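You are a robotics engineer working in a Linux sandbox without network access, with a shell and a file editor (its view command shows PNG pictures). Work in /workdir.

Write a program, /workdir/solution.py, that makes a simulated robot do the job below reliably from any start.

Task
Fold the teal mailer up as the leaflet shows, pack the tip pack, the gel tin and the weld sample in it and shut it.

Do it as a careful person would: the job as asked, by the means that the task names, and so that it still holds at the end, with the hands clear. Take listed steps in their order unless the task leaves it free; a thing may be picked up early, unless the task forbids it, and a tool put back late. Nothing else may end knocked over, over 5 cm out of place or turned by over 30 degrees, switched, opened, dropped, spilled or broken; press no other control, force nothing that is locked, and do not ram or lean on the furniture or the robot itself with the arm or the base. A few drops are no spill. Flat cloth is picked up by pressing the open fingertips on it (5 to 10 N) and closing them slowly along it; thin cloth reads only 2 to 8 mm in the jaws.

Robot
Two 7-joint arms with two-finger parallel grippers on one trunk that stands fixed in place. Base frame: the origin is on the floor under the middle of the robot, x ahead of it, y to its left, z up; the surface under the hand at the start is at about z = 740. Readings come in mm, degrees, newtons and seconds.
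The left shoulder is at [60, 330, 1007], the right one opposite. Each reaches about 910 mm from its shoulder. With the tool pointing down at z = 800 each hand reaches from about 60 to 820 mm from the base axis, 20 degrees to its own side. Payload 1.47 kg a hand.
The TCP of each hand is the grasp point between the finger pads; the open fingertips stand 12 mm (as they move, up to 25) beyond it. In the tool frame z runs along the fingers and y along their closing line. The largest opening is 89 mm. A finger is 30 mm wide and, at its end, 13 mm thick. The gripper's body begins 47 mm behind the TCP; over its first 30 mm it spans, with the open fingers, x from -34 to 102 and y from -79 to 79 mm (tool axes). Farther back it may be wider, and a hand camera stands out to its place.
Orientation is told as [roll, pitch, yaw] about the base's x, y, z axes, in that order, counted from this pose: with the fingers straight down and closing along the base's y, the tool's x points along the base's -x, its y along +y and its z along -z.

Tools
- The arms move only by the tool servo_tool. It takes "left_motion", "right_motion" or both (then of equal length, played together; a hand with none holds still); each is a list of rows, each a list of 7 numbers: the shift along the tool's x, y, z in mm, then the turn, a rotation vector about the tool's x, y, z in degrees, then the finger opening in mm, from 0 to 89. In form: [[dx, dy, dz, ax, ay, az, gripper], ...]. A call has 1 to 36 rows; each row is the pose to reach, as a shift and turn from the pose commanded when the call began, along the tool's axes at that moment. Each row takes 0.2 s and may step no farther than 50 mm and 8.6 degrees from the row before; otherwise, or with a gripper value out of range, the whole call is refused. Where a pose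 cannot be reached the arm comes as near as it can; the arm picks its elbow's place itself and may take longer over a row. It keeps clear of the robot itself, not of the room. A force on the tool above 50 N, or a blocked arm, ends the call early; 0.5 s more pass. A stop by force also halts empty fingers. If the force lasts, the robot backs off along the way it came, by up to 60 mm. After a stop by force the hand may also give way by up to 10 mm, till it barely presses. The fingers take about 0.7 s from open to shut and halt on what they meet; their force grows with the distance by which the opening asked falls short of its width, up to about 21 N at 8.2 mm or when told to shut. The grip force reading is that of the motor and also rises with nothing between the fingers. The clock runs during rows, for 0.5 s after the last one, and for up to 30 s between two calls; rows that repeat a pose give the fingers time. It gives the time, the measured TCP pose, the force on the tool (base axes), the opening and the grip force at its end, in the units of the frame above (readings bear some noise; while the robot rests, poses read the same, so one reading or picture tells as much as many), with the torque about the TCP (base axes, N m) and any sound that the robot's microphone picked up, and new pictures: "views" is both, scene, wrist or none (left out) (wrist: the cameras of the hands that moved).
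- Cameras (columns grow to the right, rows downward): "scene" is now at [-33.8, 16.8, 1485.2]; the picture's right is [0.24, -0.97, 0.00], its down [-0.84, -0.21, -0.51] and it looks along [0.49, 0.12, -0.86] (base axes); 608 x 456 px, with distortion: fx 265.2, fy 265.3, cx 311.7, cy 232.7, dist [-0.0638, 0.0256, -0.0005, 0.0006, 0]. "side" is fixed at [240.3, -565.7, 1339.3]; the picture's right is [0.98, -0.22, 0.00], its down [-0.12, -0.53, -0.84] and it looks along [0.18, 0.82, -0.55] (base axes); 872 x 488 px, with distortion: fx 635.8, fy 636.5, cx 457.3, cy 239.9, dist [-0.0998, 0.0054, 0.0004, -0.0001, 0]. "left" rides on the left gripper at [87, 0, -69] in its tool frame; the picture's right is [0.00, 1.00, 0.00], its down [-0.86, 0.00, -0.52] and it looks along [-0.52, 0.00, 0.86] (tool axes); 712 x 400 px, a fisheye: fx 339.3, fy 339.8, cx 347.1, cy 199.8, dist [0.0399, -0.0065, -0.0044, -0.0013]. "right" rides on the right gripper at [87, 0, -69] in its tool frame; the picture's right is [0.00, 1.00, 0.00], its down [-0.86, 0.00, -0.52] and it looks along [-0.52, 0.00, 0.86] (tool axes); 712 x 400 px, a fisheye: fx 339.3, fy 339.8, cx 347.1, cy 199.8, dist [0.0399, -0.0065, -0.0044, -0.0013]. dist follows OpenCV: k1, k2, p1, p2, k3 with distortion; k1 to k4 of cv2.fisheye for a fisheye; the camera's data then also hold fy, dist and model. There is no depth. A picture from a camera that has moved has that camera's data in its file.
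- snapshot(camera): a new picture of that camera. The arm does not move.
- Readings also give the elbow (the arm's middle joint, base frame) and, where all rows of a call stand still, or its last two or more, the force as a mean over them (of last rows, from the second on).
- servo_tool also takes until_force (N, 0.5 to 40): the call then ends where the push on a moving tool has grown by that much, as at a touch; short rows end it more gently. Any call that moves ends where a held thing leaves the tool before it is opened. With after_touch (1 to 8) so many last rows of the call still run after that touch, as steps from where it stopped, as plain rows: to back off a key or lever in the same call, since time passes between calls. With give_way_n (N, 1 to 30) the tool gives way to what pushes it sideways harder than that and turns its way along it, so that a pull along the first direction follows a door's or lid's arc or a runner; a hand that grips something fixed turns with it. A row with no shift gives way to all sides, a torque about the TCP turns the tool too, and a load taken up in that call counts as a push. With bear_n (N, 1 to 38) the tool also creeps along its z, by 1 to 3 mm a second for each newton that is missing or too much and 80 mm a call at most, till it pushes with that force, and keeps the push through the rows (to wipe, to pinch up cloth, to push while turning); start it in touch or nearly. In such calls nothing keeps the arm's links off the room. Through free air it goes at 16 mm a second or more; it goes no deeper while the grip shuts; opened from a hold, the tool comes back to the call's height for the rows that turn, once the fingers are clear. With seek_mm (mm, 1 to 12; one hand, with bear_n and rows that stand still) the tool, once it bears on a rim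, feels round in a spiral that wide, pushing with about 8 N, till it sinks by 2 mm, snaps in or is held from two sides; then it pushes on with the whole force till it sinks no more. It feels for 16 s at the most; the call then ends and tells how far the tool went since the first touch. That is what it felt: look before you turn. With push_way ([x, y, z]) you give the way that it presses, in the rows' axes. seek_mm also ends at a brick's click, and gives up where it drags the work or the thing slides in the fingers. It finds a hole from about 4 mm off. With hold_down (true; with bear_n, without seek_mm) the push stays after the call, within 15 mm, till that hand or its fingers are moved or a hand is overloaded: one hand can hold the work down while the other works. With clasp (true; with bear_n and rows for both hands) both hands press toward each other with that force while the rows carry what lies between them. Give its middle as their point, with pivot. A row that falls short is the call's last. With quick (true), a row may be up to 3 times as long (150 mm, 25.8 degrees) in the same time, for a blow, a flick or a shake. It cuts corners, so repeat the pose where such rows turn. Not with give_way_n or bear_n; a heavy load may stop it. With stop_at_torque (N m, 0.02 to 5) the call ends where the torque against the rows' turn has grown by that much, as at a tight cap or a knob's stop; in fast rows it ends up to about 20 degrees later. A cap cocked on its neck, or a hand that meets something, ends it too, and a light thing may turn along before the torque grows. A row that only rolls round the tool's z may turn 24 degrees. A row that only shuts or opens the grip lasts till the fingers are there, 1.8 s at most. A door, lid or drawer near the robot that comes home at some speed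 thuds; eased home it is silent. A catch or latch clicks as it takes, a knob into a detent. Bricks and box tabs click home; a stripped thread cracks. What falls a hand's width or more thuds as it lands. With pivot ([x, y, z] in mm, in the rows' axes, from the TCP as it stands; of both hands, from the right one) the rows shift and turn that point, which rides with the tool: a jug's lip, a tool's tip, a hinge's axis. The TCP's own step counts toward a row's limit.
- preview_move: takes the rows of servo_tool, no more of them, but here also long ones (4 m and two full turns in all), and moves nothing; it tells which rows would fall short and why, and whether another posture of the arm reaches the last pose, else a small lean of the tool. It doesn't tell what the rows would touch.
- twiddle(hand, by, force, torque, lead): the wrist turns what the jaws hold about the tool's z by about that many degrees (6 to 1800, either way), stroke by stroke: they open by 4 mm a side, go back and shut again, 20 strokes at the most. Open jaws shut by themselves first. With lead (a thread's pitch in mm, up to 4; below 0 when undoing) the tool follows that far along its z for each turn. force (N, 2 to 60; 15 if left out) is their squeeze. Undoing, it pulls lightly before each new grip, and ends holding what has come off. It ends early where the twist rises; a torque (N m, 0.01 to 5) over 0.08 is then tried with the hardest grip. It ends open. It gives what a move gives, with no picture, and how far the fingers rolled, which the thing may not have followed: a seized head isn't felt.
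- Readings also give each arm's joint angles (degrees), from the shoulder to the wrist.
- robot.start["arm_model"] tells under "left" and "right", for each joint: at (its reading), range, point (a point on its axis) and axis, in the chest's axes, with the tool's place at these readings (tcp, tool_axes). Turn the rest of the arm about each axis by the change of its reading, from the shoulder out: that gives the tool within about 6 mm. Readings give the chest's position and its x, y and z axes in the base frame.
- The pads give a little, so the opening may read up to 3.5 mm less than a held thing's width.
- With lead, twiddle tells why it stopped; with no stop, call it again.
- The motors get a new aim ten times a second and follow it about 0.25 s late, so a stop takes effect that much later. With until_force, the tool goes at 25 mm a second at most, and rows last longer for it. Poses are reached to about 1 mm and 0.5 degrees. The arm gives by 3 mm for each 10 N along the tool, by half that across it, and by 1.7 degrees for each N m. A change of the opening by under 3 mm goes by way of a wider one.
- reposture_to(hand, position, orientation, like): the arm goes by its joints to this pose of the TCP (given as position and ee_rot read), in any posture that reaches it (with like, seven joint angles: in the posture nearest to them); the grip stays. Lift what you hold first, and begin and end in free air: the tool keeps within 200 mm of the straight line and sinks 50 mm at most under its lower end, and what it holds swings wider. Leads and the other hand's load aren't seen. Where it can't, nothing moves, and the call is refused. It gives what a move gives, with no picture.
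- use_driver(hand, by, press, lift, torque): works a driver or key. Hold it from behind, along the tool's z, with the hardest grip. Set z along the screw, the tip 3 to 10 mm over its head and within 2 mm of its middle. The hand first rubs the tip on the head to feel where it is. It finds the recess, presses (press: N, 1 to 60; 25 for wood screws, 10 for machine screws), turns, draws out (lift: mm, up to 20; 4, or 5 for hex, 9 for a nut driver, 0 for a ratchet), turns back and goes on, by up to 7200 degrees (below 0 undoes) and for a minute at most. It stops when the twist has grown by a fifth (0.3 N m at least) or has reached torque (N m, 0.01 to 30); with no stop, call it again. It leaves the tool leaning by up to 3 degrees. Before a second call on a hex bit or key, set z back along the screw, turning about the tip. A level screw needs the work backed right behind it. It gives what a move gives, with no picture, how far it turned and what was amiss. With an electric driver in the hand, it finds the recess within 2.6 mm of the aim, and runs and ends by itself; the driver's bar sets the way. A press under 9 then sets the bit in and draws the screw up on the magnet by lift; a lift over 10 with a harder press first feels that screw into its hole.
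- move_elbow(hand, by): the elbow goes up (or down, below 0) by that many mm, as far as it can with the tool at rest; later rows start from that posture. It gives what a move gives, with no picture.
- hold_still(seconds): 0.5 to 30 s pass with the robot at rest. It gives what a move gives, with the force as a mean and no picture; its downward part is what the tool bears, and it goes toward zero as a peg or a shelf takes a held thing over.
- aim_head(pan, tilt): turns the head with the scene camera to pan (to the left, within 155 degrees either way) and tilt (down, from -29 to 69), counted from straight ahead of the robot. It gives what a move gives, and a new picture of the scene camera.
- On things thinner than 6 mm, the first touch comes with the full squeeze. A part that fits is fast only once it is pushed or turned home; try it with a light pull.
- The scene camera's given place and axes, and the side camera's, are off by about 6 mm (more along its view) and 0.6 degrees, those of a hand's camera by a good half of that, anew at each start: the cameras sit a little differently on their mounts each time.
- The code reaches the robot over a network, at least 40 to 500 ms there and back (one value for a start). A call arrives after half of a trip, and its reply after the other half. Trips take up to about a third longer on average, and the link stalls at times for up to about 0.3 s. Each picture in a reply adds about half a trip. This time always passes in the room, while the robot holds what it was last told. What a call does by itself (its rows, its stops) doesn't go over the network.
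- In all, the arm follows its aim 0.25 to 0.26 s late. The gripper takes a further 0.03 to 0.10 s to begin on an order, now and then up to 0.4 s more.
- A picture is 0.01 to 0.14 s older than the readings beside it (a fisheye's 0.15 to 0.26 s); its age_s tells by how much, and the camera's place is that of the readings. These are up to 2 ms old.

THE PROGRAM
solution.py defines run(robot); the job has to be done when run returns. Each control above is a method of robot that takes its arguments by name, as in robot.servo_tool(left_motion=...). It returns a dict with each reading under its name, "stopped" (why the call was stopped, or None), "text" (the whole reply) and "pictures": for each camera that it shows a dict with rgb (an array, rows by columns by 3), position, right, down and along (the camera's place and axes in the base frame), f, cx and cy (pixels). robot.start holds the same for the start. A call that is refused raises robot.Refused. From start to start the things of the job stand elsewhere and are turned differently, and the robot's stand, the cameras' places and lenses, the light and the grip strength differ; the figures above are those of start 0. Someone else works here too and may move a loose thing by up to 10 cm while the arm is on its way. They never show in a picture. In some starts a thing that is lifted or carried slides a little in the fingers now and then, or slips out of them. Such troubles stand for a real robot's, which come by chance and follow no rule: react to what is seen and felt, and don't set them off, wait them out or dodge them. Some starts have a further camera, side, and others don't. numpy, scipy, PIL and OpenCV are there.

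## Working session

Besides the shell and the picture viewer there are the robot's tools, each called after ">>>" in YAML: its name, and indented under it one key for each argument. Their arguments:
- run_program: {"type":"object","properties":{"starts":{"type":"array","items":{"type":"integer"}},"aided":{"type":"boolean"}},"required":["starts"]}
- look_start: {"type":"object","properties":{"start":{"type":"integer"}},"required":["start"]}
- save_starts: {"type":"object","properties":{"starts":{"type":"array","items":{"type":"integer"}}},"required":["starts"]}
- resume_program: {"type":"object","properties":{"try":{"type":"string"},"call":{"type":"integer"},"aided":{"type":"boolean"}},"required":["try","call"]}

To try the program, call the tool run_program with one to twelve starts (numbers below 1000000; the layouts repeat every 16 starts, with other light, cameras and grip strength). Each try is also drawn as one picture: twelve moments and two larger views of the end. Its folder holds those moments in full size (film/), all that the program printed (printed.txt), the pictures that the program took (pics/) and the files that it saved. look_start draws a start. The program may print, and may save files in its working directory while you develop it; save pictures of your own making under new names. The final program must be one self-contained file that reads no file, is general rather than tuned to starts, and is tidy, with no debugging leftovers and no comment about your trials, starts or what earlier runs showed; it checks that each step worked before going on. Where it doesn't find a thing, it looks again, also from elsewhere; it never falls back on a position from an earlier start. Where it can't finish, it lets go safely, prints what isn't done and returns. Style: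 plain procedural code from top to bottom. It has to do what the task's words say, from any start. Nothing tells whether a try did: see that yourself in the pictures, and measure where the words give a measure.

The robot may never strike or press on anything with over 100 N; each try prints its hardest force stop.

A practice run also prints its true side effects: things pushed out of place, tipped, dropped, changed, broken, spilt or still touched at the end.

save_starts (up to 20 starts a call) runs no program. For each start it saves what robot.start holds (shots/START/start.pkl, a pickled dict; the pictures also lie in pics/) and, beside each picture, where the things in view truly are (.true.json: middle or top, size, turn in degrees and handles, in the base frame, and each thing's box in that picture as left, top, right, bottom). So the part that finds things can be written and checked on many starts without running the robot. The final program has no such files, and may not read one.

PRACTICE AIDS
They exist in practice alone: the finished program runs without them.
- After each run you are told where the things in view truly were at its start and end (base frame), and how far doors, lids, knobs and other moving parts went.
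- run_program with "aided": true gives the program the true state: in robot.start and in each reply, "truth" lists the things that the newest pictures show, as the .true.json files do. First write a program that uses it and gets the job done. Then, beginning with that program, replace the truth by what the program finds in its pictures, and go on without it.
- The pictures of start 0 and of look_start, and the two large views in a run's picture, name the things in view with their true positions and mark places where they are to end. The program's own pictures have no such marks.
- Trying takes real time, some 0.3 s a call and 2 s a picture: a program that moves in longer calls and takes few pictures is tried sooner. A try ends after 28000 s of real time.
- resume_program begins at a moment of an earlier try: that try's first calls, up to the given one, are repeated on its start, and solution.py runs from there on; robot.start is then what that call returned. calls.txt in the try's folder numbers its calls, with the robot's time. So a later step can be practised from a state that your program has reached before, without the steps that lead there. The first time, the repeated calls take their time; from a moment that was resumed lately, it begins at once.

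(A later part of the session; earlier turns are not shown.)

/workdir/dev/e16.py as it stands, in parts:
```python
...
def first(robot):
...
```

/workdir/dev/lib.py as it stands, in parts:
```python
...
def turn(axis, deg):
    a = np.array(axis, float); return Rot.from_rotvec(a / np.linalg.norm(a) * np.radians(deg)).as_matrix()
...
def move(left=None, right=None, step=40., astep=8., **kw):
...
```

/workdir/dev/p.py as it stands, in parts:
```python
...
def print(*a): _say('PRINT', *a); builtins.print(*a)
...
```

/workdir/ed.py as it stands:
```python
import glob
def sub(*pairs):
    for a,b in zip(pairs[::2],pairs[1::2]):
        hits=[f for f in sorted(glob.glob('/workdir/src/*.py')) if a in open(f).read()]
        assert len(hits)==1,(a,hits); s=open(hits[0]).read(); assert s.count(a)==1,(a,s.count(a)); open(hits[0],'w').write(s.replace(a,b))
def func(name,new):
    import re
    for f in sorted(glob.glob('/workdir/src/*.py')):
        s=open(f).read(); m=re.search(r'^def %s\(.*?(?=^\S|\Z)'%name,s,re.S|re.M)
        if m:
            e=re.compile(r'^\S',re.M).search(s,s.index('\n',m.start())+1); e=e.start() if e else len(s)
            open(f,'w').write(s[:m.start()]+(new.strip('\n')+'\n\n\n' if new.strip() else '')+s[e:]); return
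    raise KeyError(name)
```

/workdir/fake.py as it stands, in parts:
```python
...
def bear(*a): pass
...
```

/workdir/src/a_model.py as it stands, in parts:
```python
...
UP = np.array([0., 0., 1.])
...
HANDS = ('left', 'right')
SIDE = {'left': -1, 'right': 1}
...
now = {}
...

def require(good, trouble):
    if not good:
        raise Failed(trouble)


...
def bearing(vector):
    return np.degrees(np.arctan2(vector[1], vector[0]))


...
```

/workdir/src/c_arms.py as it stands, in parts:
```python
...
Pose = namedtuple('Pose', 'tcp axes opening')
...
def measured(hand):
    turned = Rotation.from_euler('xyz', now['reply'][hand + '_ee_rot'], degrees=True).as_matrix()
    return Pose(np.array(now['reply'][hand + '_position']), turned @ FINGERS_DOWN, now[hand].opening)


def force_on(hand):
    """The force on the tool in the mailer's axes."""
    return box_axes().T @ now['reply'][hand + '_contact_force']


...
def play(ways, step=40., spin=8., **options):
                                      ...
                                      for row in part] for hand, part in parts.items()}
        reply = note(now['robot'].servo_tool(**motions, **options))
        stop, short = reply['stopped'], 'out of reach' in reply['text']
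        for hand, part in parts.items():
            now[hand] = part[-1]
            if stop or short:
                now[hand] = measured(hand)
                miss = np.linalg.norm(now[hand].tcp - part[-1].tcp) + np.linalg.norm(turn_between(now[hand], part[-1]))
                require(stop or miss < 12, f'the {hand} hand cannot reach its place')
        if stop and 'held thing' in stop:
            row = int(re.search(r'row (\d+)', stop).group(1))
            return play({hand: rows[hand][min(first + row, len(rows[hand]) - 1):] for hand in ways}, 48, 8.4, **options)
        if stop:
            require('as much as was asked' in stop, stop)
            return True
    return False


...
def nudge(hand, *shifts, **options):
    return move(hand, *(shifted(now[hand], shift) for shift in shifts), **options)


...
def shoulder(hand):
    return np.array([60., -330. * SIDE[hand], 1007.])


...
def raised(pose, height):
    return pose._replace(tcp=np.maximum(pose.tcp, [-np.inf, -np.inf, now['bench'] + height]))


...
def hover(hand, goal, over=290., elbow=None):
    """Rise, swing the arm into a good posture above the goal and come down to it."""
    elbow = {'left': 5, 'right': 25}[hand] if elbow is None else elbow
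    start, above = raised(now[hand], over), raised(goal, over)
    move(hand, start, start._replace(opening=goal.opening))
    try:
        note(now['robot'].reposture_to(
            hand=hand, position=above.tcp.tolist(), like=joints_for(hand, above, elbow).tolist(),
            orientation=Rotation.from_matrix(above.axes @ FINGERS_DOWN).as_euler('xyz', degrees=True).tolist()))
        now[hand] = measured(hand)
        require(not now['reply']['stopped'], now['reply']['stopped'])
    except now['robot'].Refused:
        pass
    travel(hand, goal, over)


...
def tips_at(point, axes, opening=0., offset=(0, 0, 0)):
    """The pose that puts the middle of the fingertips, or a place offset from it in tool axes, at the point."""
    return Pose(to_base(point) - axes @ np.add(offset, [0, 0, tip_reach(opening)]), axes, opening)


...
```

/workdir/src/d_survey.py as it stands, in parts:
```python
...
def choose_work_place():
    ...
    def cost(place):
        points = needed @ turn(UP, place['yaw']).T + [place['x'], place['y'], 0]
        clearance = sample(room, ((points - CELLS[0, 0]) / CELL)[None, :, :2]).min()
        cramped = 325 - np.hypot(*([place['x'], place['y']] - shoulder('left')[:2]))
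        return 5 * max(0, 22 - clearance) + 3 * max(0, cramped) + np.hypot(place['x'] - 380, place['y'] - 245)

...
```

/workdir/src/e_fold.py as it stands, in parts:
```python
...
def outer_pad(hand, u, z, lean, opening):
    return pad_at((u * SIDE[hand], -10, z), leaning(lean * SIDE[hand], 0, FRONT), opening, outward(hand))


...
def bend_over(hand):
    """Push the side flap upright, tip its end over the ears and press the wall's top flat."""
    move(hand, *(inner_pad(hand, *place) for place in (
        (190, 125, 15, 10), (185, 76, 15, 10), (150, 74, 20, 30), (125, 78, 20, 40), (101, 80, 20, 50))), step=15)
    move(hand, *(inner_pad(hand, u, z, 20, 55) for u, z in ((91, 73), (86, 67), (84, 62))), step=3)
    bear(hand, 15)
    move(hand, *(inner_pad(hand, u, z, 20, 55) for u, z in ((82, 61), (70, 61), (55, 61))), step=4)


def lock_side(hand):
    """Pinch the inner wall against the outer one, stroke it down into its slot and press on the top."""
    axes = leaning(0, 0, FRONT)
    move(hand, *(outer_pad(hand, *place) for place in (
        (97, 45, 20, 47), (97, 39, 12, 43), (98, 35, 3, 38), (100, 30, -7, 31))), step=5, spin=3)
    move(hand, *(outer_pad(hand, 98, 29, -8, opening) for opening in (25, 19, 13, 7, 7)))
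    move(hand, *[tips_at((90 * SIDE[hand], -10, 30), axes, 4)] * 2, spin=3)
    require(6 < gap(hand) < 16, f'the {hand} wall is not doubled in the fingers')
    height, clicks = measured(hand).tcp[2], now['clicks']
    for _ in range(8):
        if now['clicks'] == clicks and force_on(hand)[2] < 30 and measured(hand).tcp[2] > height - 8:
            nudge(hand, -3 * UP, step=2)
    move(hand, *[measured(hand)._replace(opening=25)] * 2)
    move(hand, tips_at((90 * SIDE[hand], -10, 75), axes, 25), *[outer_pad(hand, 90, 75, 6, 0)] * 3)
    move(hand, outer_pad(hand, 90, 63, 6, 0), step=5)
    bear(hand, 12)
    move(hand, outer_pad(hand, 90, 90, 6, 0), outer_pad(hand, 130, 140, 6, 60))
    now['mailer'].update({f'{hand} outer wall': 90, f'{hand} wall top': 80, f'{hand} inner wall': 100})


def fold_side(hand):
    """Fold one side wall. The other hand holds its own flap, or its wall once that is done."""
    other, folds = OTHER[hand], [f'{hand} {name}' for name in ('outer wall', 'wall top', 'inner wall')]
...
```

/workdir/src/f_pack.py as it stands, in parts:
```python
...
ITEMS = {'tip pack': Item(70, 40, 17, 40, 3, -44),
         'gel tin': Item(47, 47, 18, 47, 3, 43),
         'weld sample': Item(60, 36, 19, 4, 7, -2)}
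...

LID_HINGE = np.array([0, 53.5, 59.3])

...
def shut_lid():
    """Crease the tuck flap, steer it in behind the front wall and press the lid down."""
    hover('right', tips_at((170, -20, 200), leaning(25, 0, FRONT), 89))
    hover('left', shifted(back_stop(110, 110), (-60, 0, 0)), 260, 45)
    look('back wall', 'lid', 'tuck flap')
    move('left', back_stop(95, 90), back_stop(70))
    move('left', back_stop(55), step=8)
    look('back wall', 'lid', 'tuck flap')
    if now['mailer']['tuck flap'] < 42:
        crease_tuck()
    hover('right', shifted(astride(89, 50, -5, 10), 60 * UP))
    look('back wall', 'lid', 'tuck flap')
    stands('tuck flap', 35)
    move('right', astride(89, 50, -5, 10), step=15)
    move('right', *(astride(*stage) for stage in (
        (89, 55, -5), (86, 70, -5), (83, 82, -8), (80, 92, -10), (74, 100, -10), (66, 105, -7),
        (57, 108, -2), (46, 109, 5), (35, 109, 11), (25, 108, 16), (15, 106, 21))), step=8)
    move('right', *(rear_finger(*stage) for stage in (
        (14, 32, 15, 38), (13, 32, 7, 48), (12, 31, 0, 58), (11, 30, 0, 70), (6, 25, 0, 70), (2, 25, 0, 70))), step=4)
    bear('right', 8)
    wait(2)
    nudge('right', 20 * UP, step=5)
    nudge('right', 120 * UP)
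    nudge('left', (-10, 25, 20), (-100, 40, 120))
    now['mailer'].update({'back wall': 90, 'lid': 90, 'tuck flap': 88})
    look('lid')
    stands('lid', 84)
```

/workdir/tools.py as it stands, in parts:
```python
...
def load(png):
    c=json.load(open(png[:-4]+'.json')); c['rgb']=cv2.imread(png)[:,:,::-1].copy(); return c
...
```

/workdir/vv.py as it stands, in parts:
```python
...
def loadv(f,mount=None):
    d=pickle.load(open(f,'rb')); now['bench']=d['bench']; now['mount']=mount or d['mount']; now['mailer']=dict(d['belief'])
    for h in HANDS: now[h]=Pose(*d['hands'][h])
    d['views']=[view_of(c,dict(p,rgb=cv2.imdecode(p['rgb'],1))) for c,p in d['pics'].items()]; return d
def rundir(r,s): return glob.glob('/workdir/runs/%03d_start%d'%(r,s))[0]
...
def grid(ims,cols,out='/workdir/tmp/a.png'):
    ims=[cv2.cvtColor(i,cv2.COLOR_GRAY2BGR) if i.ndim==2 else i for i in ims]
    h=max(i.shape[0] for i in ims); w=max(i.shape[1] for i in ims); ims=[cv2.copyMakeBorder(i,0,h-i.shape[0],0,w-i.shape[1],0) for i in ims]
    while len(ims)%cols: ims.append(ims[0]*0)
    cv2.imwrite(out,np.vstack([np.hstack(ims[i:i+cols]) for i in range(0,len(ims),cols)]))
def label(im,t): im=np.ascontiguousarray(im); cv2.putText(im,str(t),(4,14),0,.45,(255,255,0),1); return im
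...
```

```bash
cd /workdir; for s in 68 72; do echo "=== $s"; ./lg2 64 $s "checkpoint square_walls" "PRINT\|checkpoint fold_side_l" | grep "bend_over\|lock_side\|<lock\|<bend" | sed -e 's/<fold_side//; s/LIM.*//' | cut -c1-110; done;  ./lg2 64 68 "PRINT" "PRINT" | grep "bend_over\|lock_side\|<lock\|<bend\|^[0-9]* fold_side" | sed -e 's/<fold_side//; s/LIM.*//' | cut -c1-110 | head -16; grep -h "PRINT\|WARN" runs/064_*/log.txt | sort | uniq -c
```

```text
=== 68
806 bend_over l [-124 -11 72] F [-1 0 0] g 50.1 e0.8 L fr ear:89, L bk ear:89, L outer:88, L inner:16 
809 bend_over l [-109 -10 57] F [0 -3 8] g 56.1 gf3 e4.7 L outer:90, L top:32, L inner:48 
810 bear<bend_over l [-109 -10 55] F [0 0 8] g 56.1 gf3 e4.5 L top:43, L inner:46 
811 bear<bend_over l [-109 -10 50] F [-1 -1 5] g 55.5 e3.4 L outer:88, L top:74, L inner:38 
812 bear<bend_over l [-110 -10 48] F [0 0 9] g 55.9 gf3 e4.9 L top:82, L inner:42 
813 bear<bend_over l [-109 -10 46] F [3 -1 15] g 57.1 gf6 e6.7 L inner:51 
816 bend_over l [-80 -11 52] F [0 1 1] g 55.2 e1.1 L outer:90, L top:65, L inner:29 
819 lock_side l [-84 -10 29] F [1 1 1] g 31.8 e0.8 L top:81, L inner:71 
820 lock_side l [-92 -10 30] F [7 -1 6] g 12.2 gf16 e2.4 L top:69, L inner:111 
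822 lock_side l [-91 -11 31] F [0 1 1] g 9.2 gf14 e1.3 L top:65, L inner:115 
823 lock_side l [-91 -11 29] F [1 -3 6] g 9.2 gf15 e2.7 
824 lock_side l [-91 -10 29] F [1 -6 13] g 9.2 gf14 e5.4 
825 lock_side l [-91 -10 28] F [1 -6 16] g 9.2 gf15 e7.4 L top:69, L inner:111 
826 lock_side l [-91 -9 25] F [1 -5 17] g 9.2 gf16 e7.6 L top:71, L inner:110 
828 lock_side l [-91 -8 23] F [1 -4 18] g 9.2 gf15 e8.0 L top:72, L inner:108 
829 lock_side l [-91 -8 21] F [1 -3 18] g 9.2 gf16 e9.0 L top:73 
830 lock_side l [-91 -8 22] F [0 0 -1] g 24.6 e1.5 L inner:107 
831 lock_side l [-90 -10 76] F [0 1 0] g 0.1 gf22 e1.0 
833 lock_side l [-90 -11 63] F [0 0 0] g 0.1 gf23 e0.7 
834 bear<lock_side l [-91 -10 62] F [-1 0 5] g 0.1 gf23 e2.7 
834 bear<lock_side l [-91 -10 62] F [0 -3 7] g 0.1 gf23 e4.4 L top:75, L inner:104 
835 bear<lock_side l [-92 -9 61] F [0 -5 16] g 0.1 gf22 e7.8 L top:78, L inner:101 
836 bear<lock_side l [-92 -9 61] F [1 -3 11] g 0.1 gf22 e6.1 
838 lock_side l [-100 -11 143] F [1 -1 0] g 60.3 e0.9 
=== 72
770 bend_over l [-124 -10 72] F [-1 1 0] g 50.6 e0.5 L fr ear:89, L bk ear:89, L outer:88 
773 bend_over l [-110 -10 56] F [0 -2 8] g 56.2 gf3 e3.6 L outer:90, L top:38, L inner:42 
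774 bear<bend_over l [-109 -9 54] F [0 0 7] g 56.2 gf3 e3.5 L top:53, L inner:38 
775 bear<bend_over l [-109 -9 50] F [0 -1 5] g 55.9 gf2 e3.2 L outer:88, L top:79, L inner:32 
776 bear<bend_over l [-110 -10 47] F [1 -3 9] g 56.9 gf3 e4.2 L top:88, L inner:36 
777 bear<bend_over l [-109 -9 44] F [3 -1 14] g 57.6 gf5 e5.6 L top:90, L inner:46 
780 bend_over l [-80 -11 51] F [0 0 1] g 54.8 e0.8 L outer:90, L top:70, L inner:24 
784 lock_side l [-83 -11 28] F [0 0 1] g 32.2 gf3 e1.3 L outer:88, L top:90, L inner:61 
786 lock_side l [-92 -10 30] F [4 0 3] g 12.8 gf13 e2.4 L outer:90, L top:71, L inner:109, y:277 
788 lock_side l [-91 -10 31] F [-2 1 0] g 9.1 gf13 e0.9 L top:60, L inner:119 
789 lock_side l [-91 -10 30] F [-2 -4 7] g 9.1 gf13 e3.4 
790 lock_side l [-91 -10 30] F [-2 -5 14] g 9.1 gf13 e6.2 L top:63, L inner:117 
791 lock_side l [-91 -10 28] F [-2 -6 17] g 9.9 gf14 e7.4 L top:79, L inner:102 
792 lock_side l [-91 -9 26] F [-1 -6 18] g 9.9 gf13 e8.4 L top:80, L inner:100 heard:click
794 lock_side l [-90 -10 26] F [0 0 0] g 24.8 e1.2 
795 lock_side l [-90 -11 75] F [0 0 0] g 0.0 gf20 e0.9 
797 lock_side l [-90 -11 62] F [0 0 0] g 0.0 gf20 e1.0 
798 bear<lock_side l [-90 -10 61] F [-1 -1 4] g 0.0 gf18 e1.8 
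799 bear<lock_side l [-90 -10 61] F [2 -3 9] g 0.0 gf20 e3.8 
800 bear<lock_side l [-90 -10 61] F [0 -6 11] g 0.0 gf19 e4.8 L inner:98 
801 lock_side l [-100 -10 142] F [0 0 0] g 60.3 e0.9 
892 fold_side l [-77 -9 56] F [1 -1 0] g 60.0 e1.2 
898 lock_side l [-84 -9 28] F [0 -1 0] g 30.7 e0.7 x:384 
899 lock_side l [-94 -9 29] F [2 2 0] g 12.3 gf16 e1.1 L top:74, L inner:106, y:217 
901 lock_side l [-92 -10 31] F [-2 0 -1] g 9.3 gf15 e2.1 L top:63, L inner:116 
902 lock_side l [-92 -10 29] F [-1 -4 8] g 9.3 gf16 e3.0 
904 lock_side l [-92 -9 29] F [-2 -9 18] g 9.3 gf17 e5.2 L top:65, L inner:115 
905 lock_side l [-92 -9 27] F [-1 -8 19] g 9.3 gf17 e6.6 L top:68, L inner:112 
906 lock_side l [-92 -8 24] F [-1 -5 19] g 9.5 gf17 e7.2 L top:69, L inner:111 
907 lock_side l [-92 -7 20] F [-1 -3 17] g 9.5 gf15 e6.5 L top:72, L inner:108 
908 lock_side l [-92 -6 20] F [1 0 0] g 24.8 e0.8 L top:67, L inner:102 
910 lock_side l [-91 -8 76] F [0 0 0] g 0.0 gf23 e2.0 L fr ear:86, L bk ear:80, L outer:52, L top:44, L inner:
911 lock_side l [-90 -9 64] F [0 0 0] g 0.0 gf23 e1.4 L top:46, L inner:71 
912 bear<lock_side l [-91 -8 63] F [1 -2 7] g 0.0 gf23 e3.4 
913 bear<lock_side l [-91 -8 62] F [2 -2 9] g 0.0 gf22 e4.5 L inner:72 
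914 bear<lock_side l [-91 -8 62] F [2 -2 13] g 0.0 gf22 e5.9 L top:44, L inner:74 
916 lock_side l [-100 -9 144] F [0 -1 1] g 60.3 e0.9 L inner:68 
      5 PRINT Not done: the left hand cannot reach its place.
      1 PRINT Not done: the right hand cannot reach its place.
      1 PRINT Not done: the tab of the left wall did not click.
      1 PRINT The mailer is folded, packed and shut.
      3 PRINT fold_side: the tab of the left wall did not click
      1 PRINT pack: the right hand cannot reach its place
      2 PRINT shut_lid: the lid stands at 49 degrees
      3 PRINT shut_lid: the lid stands at 51 degrees
      1 WARN lid 49.1 84
      1 WARN lid 49.3 84
      1 WARN lid 50.8 84
      1 WARN lid 50.9 84
      1 WARN lid 51.1 84
```

```bash
cd /workdir; grep -B7 -A8 "PRINT pack" runs/064_start79/log.txt | cut -c1-330 | sed 's/  */ /g'; tail -4 runs/064_start64/log.txt | cut -c1-400| sed 's/  */ /g'; python3 - <<'E'
import re,glob
for f in sorted(glob.glob('/workdir/runs/064_*/log.txt')):
    top={'l':0,'r':0}; out=[]
    for l in open(f):
        for h,n in (('l','left'),('r','right')):
            m=re.search(n+r' wall top:(-?\d+)',l)
            if m: top[h]=int(m.group(1))
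        w=l.split()
        if len(w)>3 and 'lock_side' in w[1]:
            if 'click' in l: out.append('click@%d/%s'%(top[w[2]],re.search(r'F \[(.*?)\]',l).group(1).split()[2]))
            if re.search(r' g 2[45]\.',l): out.append('%s rel %d'%(w[2],top[w[2]]))
    print(f[14:25],out)
E
```

```text
1093 pick<pack r [254 275 2] F [ 0 -1 0] g 46.9 gf28 e0.7 
1095 pick<pack r [254 274 87] F [0 1 0] g 46.9 gf28 e0.9 
1098 travel<pack r [248 -11 91] F [ 0 -1 0] g 46.9 gf28 e2.5 
1102 travel<pack r [44 -2 89] F [ 1 -1 -1] g 46.9 gf27 e1.6 
1109 pack<achieve r [44 -2 10] F [ 0 -1 -1] g 46.9 gf28 e1.3 
1110 pack<achieve r [44 -2 13] F [0 0 0] g 54.5 e1.2 
1112 pack<achieve r [32 -7 69] F [0 0 0] g 54.5 e0.0 right hand out of reach, approached as far as the arm can: row 4 (row 4: the arm is stretched; short by 18.0 mm and 0.0 degrees)
PRINT pack: the right hand cannot reach its place
1113 let_go<achieve r [31 -7 72] F [-1 0 0] g 66.5 e0.2 
1114 let_go<achieve r [30 -8 86] F [-1 0 1] g 66.5 e0.0 right hand out of reach, approached as far as the arm can: row 2 (row 2: the arm is stretched; short by 16.0 mm and 0.0 degrees)
1116 hover<hover r [ 30 -10 105] F [ 0 0 -1] g 66.5 e0.0 right hand out of reach, approached as far as the arm can: row 1 (row 1: the arm is stretched; short by 25.0 mm and 0.0 degrees)
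PRINT Not done: the right hand cannot reach its place.
1412 let_go<achieve r [ 0 -56 206] F [0 0 0] g 82.0 e1.0 
1414 let_go<achieve r [ 16 -56 265] F [0 0 0] g 82.0 e1.2 
1415 hover<hover l [-140 140 267] F [0 0 1] g 88.7 e0.0 left hand out of reach, approached as far as the arm can: row 3 (row 3: the arm would meet the other arm; short by 15.0 mm and 0.0 degrees)
PRINT Not done: the left hand cannot reach its place.
064_start64 ['click@80/15', 'l rel 80', 'click@80/16', 'r rel 80']
064_start66 ['click@81/17', 'l rel 81', 'click@80/18', 'r rel 80']
064_start68 ['l rel 73', 'l rel 67', 'l rel 64']
064_start72 ['click@80/18', 'l rel 80', 'click@79/22', 'r rel 79']
064_start73 ['click@80/24', 'l rel 80', 'click@80/25', 'r rel 80']
064_start75 ['click@80/17', 'l rel 80', 'click@80/17', 'r rel 80']
064_start77 ['l rel 78', 'click@80/8', 'click@80/19', 'r rel 80']
064_start79 ['click@81/23', 'l rel 81', 'click@80/24', 'r rel 80']
```

```bash
cd /workdir; python3 - <<'E'
from ed import *
sub('''def require(good, trouble):''','''class OutOfReach(Failed):
    """A move that the arm could not follow to its end."""


def require(good, trouble):''',
'''                require(stop or miss < 12, f'the {hand} hand cannot reach its place')
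''','''                if not stop and miss > 12:
                    raise OutOfReach(f'the {hand} hand cannot reach its place')
''',
'''    start, above = raised(now[hand], over), raised(goal, over)
    move(hand, start, start._replace(opening=goal.opening))
''','''    start, above = raised(now[hand], over), raised(goal, over)
    try:
        move(hand, start, start._replace(opening=goal.opening))
    except OutOfReach:
        nearer = start.tcp + 100 * turn(UP, bearing(shoulder(hand) - start.tcp))[:, 0]
        move(hand, Pose(nearer, start.axes, goal.opening))
''',
"    bear(hand, 15)\n","    bear(hand, 17)\n",
'''    height, clicks = measured(hand).tcp[2], now['clicks']
    for _ in range(8):
        if now['clicks'] == clicks and force_on(hand)[2] < 30 and measured(hand).tcp[2] > height - 8:
            nudge(hand, -3 * UP, step=2)
    move(hand, *[measured(hand)._replace(opening=25)] * 2)
    move(hand, tips_at((90 * SIDE[hand], -10, 75), axes, 25), *[outer_pad(hand, 90, 75, 6, 0)] * 3)
    move(hand, outer_pad(hand, 90, 63, 6, 0), step=5)
    bear(hand, 12)
    move(hand, outer_pad(hand, 90, 90, 6, 0), outer_pad(hand, 130, 140, 6, 60))
    now['mailer'].update({f'{hand} outer wall': 90, f'{hand} wall top': 80, f'{hand} inner wall': 100})
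''','''    height, clicks = measured(hand).tcp[2], now['clicks']
    for _ in range(10):
        if now['clicks'] == clicks and force_on(hand)[2] < 32 and measured(hand).tcp[2] > height - 15:
            nudge(hand, -3 * UP, step=2)
    move(hand, *[measured(hand)._replace(opening=25)] * 2)
    move(hand, tips_at((90 * SIDE[hand], -10, 75), axes, 25), *[outer_pad(hand, 90, 75, 6, 0)] * 3)
    move(hand, outer_pad(hand, 90, 63, 6, 0), step=5)
    bear(hand, 12)
    for force in (19, 26):
        if now['clicks'] == clicks:
            bear(hand, force)
    move(hand, outer_pad(hand, 90, 90, 6, 0), outer_pad(hand, 130, 140, 6, 60))
    now['mailer'].update({f'{hand} outer wall': 90, f'{hand} wall top': 80, f'{hand} inner wall': 100})
''',
"        cramped = 325 - np.hypot(*([place['x'], place['y']] - shoulder('left')[:2]))\n        return 5 * max(0, 22 - clearance) + 3 * max(0, cramped) + np.hypot(place['x'] - 380, place['y'] - 245)",
"        left, right = (np.hypot(*([place['x'], place['y']] - shoulder(hand)[:2])) for hand in HANDS)\n        strain = max(0, 325 - left) + max(0, right - 695)\n        return 5 * max(0, 22 - clearance) + 3 * strain + np.hypot(place['x'] - 380, place['y'] - 245)",
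"""(74, 100, -10), (66, 105, -7),
        (57, 108, -2), (46, 109, 5), (35, 109, 11), (25, 108, 16), (15, 106, 21))), step=8)""",
"""(74, 100, -10), (66, 106, -7),
        (57, 110, -2), (46, TUCK - 2, 5), (35, TUCK, 12), (26, TUCK - 1, 18), (15, 106, 21))), step=8)""",
"LID_HINGE = ","TUCK = 116\nLID_HINGE = ")
E
python3 - <<'E'
from vv import *
for r in (62,64):
  for d in sorted(glob.glob('runs/%03d_*'%r)):
    fs=sorted(glob.glob(d+'/v*.pkl')); first={}; out=[]
    for f in fs:
        if 'pack' in f and 'pick' not in f or 'wing' in f or 'lid' in f: continue
        T=pickle.load(open(f,'rb'))['truth']
        for n in ITEMS:
            if n in T:
                c=np.array(T[n]['centre']); 
                if n in first and np.linalg.norm(c-first[n])>2.5 and c[1]<150: out.append((f.split('/')[-1][:12],n,c-first[n]))
                first[n]=c
    print(d,len(fs),out)
E
ls runs/064_start66/v* | sed 's/.*\///; s/.pkl//' | tr '\n' ' '
```

```text
runs/062_start48 52 []
runs/062_start49 54 []
runs/062_start50 50 []
runs/062_start52 52 []
runs/062_start54 59 []
runs/062_start55 63 []
runs/062_start56 51 []
runs/062_start58 53 []
runs/064_start64 75 []
runs/064_start66 77 []
runs/064_start68 53 []
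runs/064_start72 75 []
runs/064_start73 77 []
runs/064_start75 76 []
runs/064_start77 76 []
runs/064_start79 57 []
v0017_park-achieve v0019_survey-achieve v0052_survey-achieve v0057_survey-achieve v0063_survey-achieve v0077_survey-achieve v0084_survey-achieve v0090_survey-achieve v0108_park-achieve v0109_choose_work_place-choose_work_place v0122_look-place_blank v0156_look-place_blank v0179_look-place_blank v0193_park-achieve v0209_look-raise_front v0257_look-raise_front v0273_park-achieve v0289_look-fold_front v0296_look-fold_front v0319_look-fold_front v0335_park-achieve v0348_look-fold_back v0356_look-fold_back v0387_look-fold_back v0401_park-achieve v0414_look-fold_ears v0441_look-fold_ears v0466_look-fold_ears v0483_park-achieve v0499_look-fold_ears v0524_look-fold_ears v0551_look-fold_ears v0567_park-achieve v0579_look-square_walls v0607_look-square_walls v0619_park-achieve v0632_look-fold_side v0642_look-fold_side v0681_look-fold_side v0716_look-fold_side v0730_park-achieve v0745_look-fold_side v0754_look-fold_side v0794_look-fold_side v0830_look-fold_side v0846_park-achieve v0848_pick-pack v0855_pick-pack v0868_look-pack v0872_look-pack v0881_look-pack v0893_park-achieve v0894_pick-pack v0903_pick-pack v0914_look-pack v0917_look-pack v0926_look-pack v0939_park-achieve v0941_pick-pack v0949_pick-pack v0959_look-pack v0963_look-pack v0973_look-pack v0987_park-achieve v1000_look-fold_wing v1008_look-fold_wing v1024_look-fold_wing v1037_park-achieve v1052_look-fold_wing v1061_look-fold_wing v1076_look-fold_wing v1092_park-achieve v1107_look-shut_lid v1110_look-shut_lid v1138_look-shut_lid v1158_look-shut_lid v1173_park 
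```

```bash
cd /workdir; cat > sheet.py <<'E'
from vv import *
r,s,a,b=map(int,sys.argv[1:5]); pat=sys.argv[5] if sys.argv[5:] else 'look-'
fs=[f for f in sorted(glob.glob(rundir(r,s)+'/v*.pkl')) if pat in f][a:b]; ims=[]
for f in fs:
    d=loadv(f)
    for v in d['views']:
        ims.append(label(cv2.resize(v['rgb'][:,:,::-1],(356,200),interpolation=cv2.INTER_AREA),f.split('/')[-1][1:-4].replace('look-','')+' '+v['camera'][0]))
grid(ims,4)
E
python3 sheet.py 64 66 2 16
```

```text
(no output)
```

View /workdir/tmp/a.png

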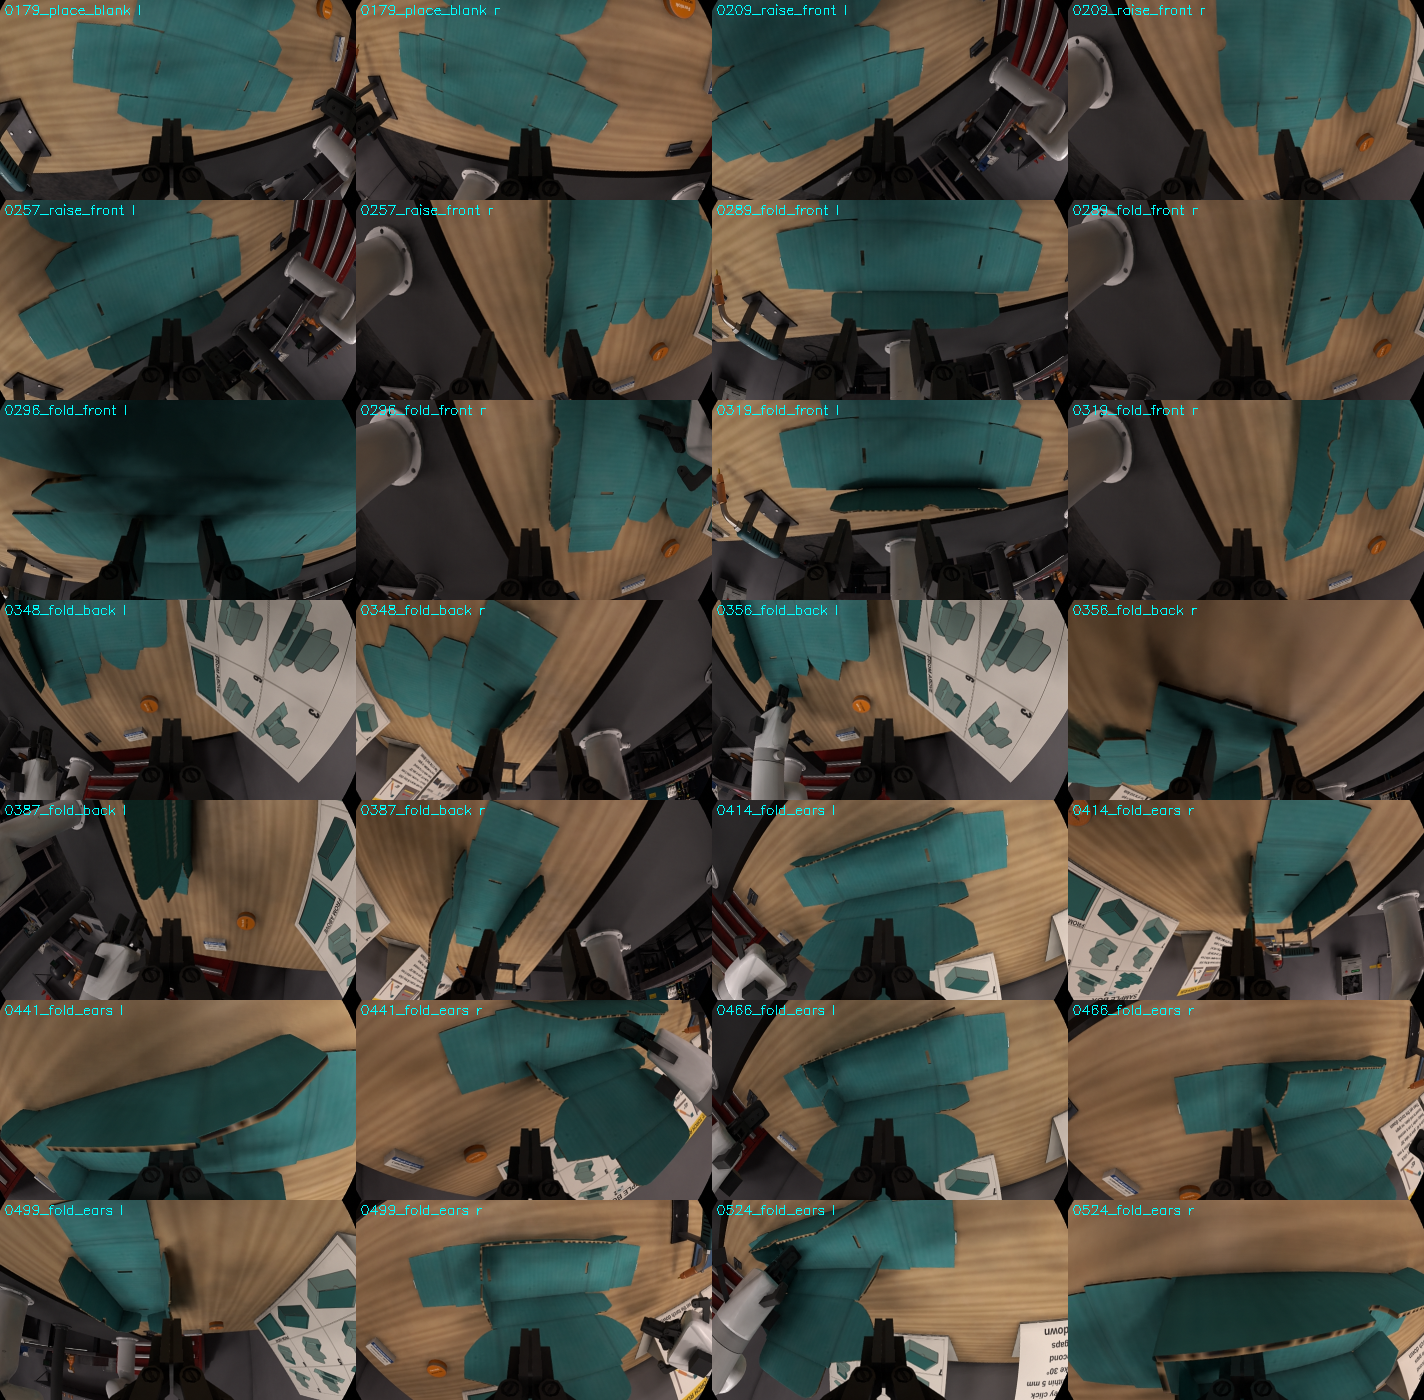

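```bash
cd /workdir; python3 - <<'E'
from vv import *
fs=[f for f in sorted(glob.glob(rundir(64,66)+'/v*.pkl')) if any(k in f for k in ('0607_l','0681_l','0716_l','0754_l','0830_l','0868_l','0872_l','0973_l','1000_l','1008_l','1024_l','1107_l','1138_l','1158_l'))]; ims=[]
for f in fs:
    d=loadv(f)
    for v in d['views']:
        ims.append(label(cv2.resize(v['rgb'][:,:,::-1],(356,200),interpolation=cv2.INTER_AREA),f.split('/')[-1][1:-4].replace('look-','')+' '+v['camera'][0]))
grid(ims,4)
E
```

```text
(no output)
```

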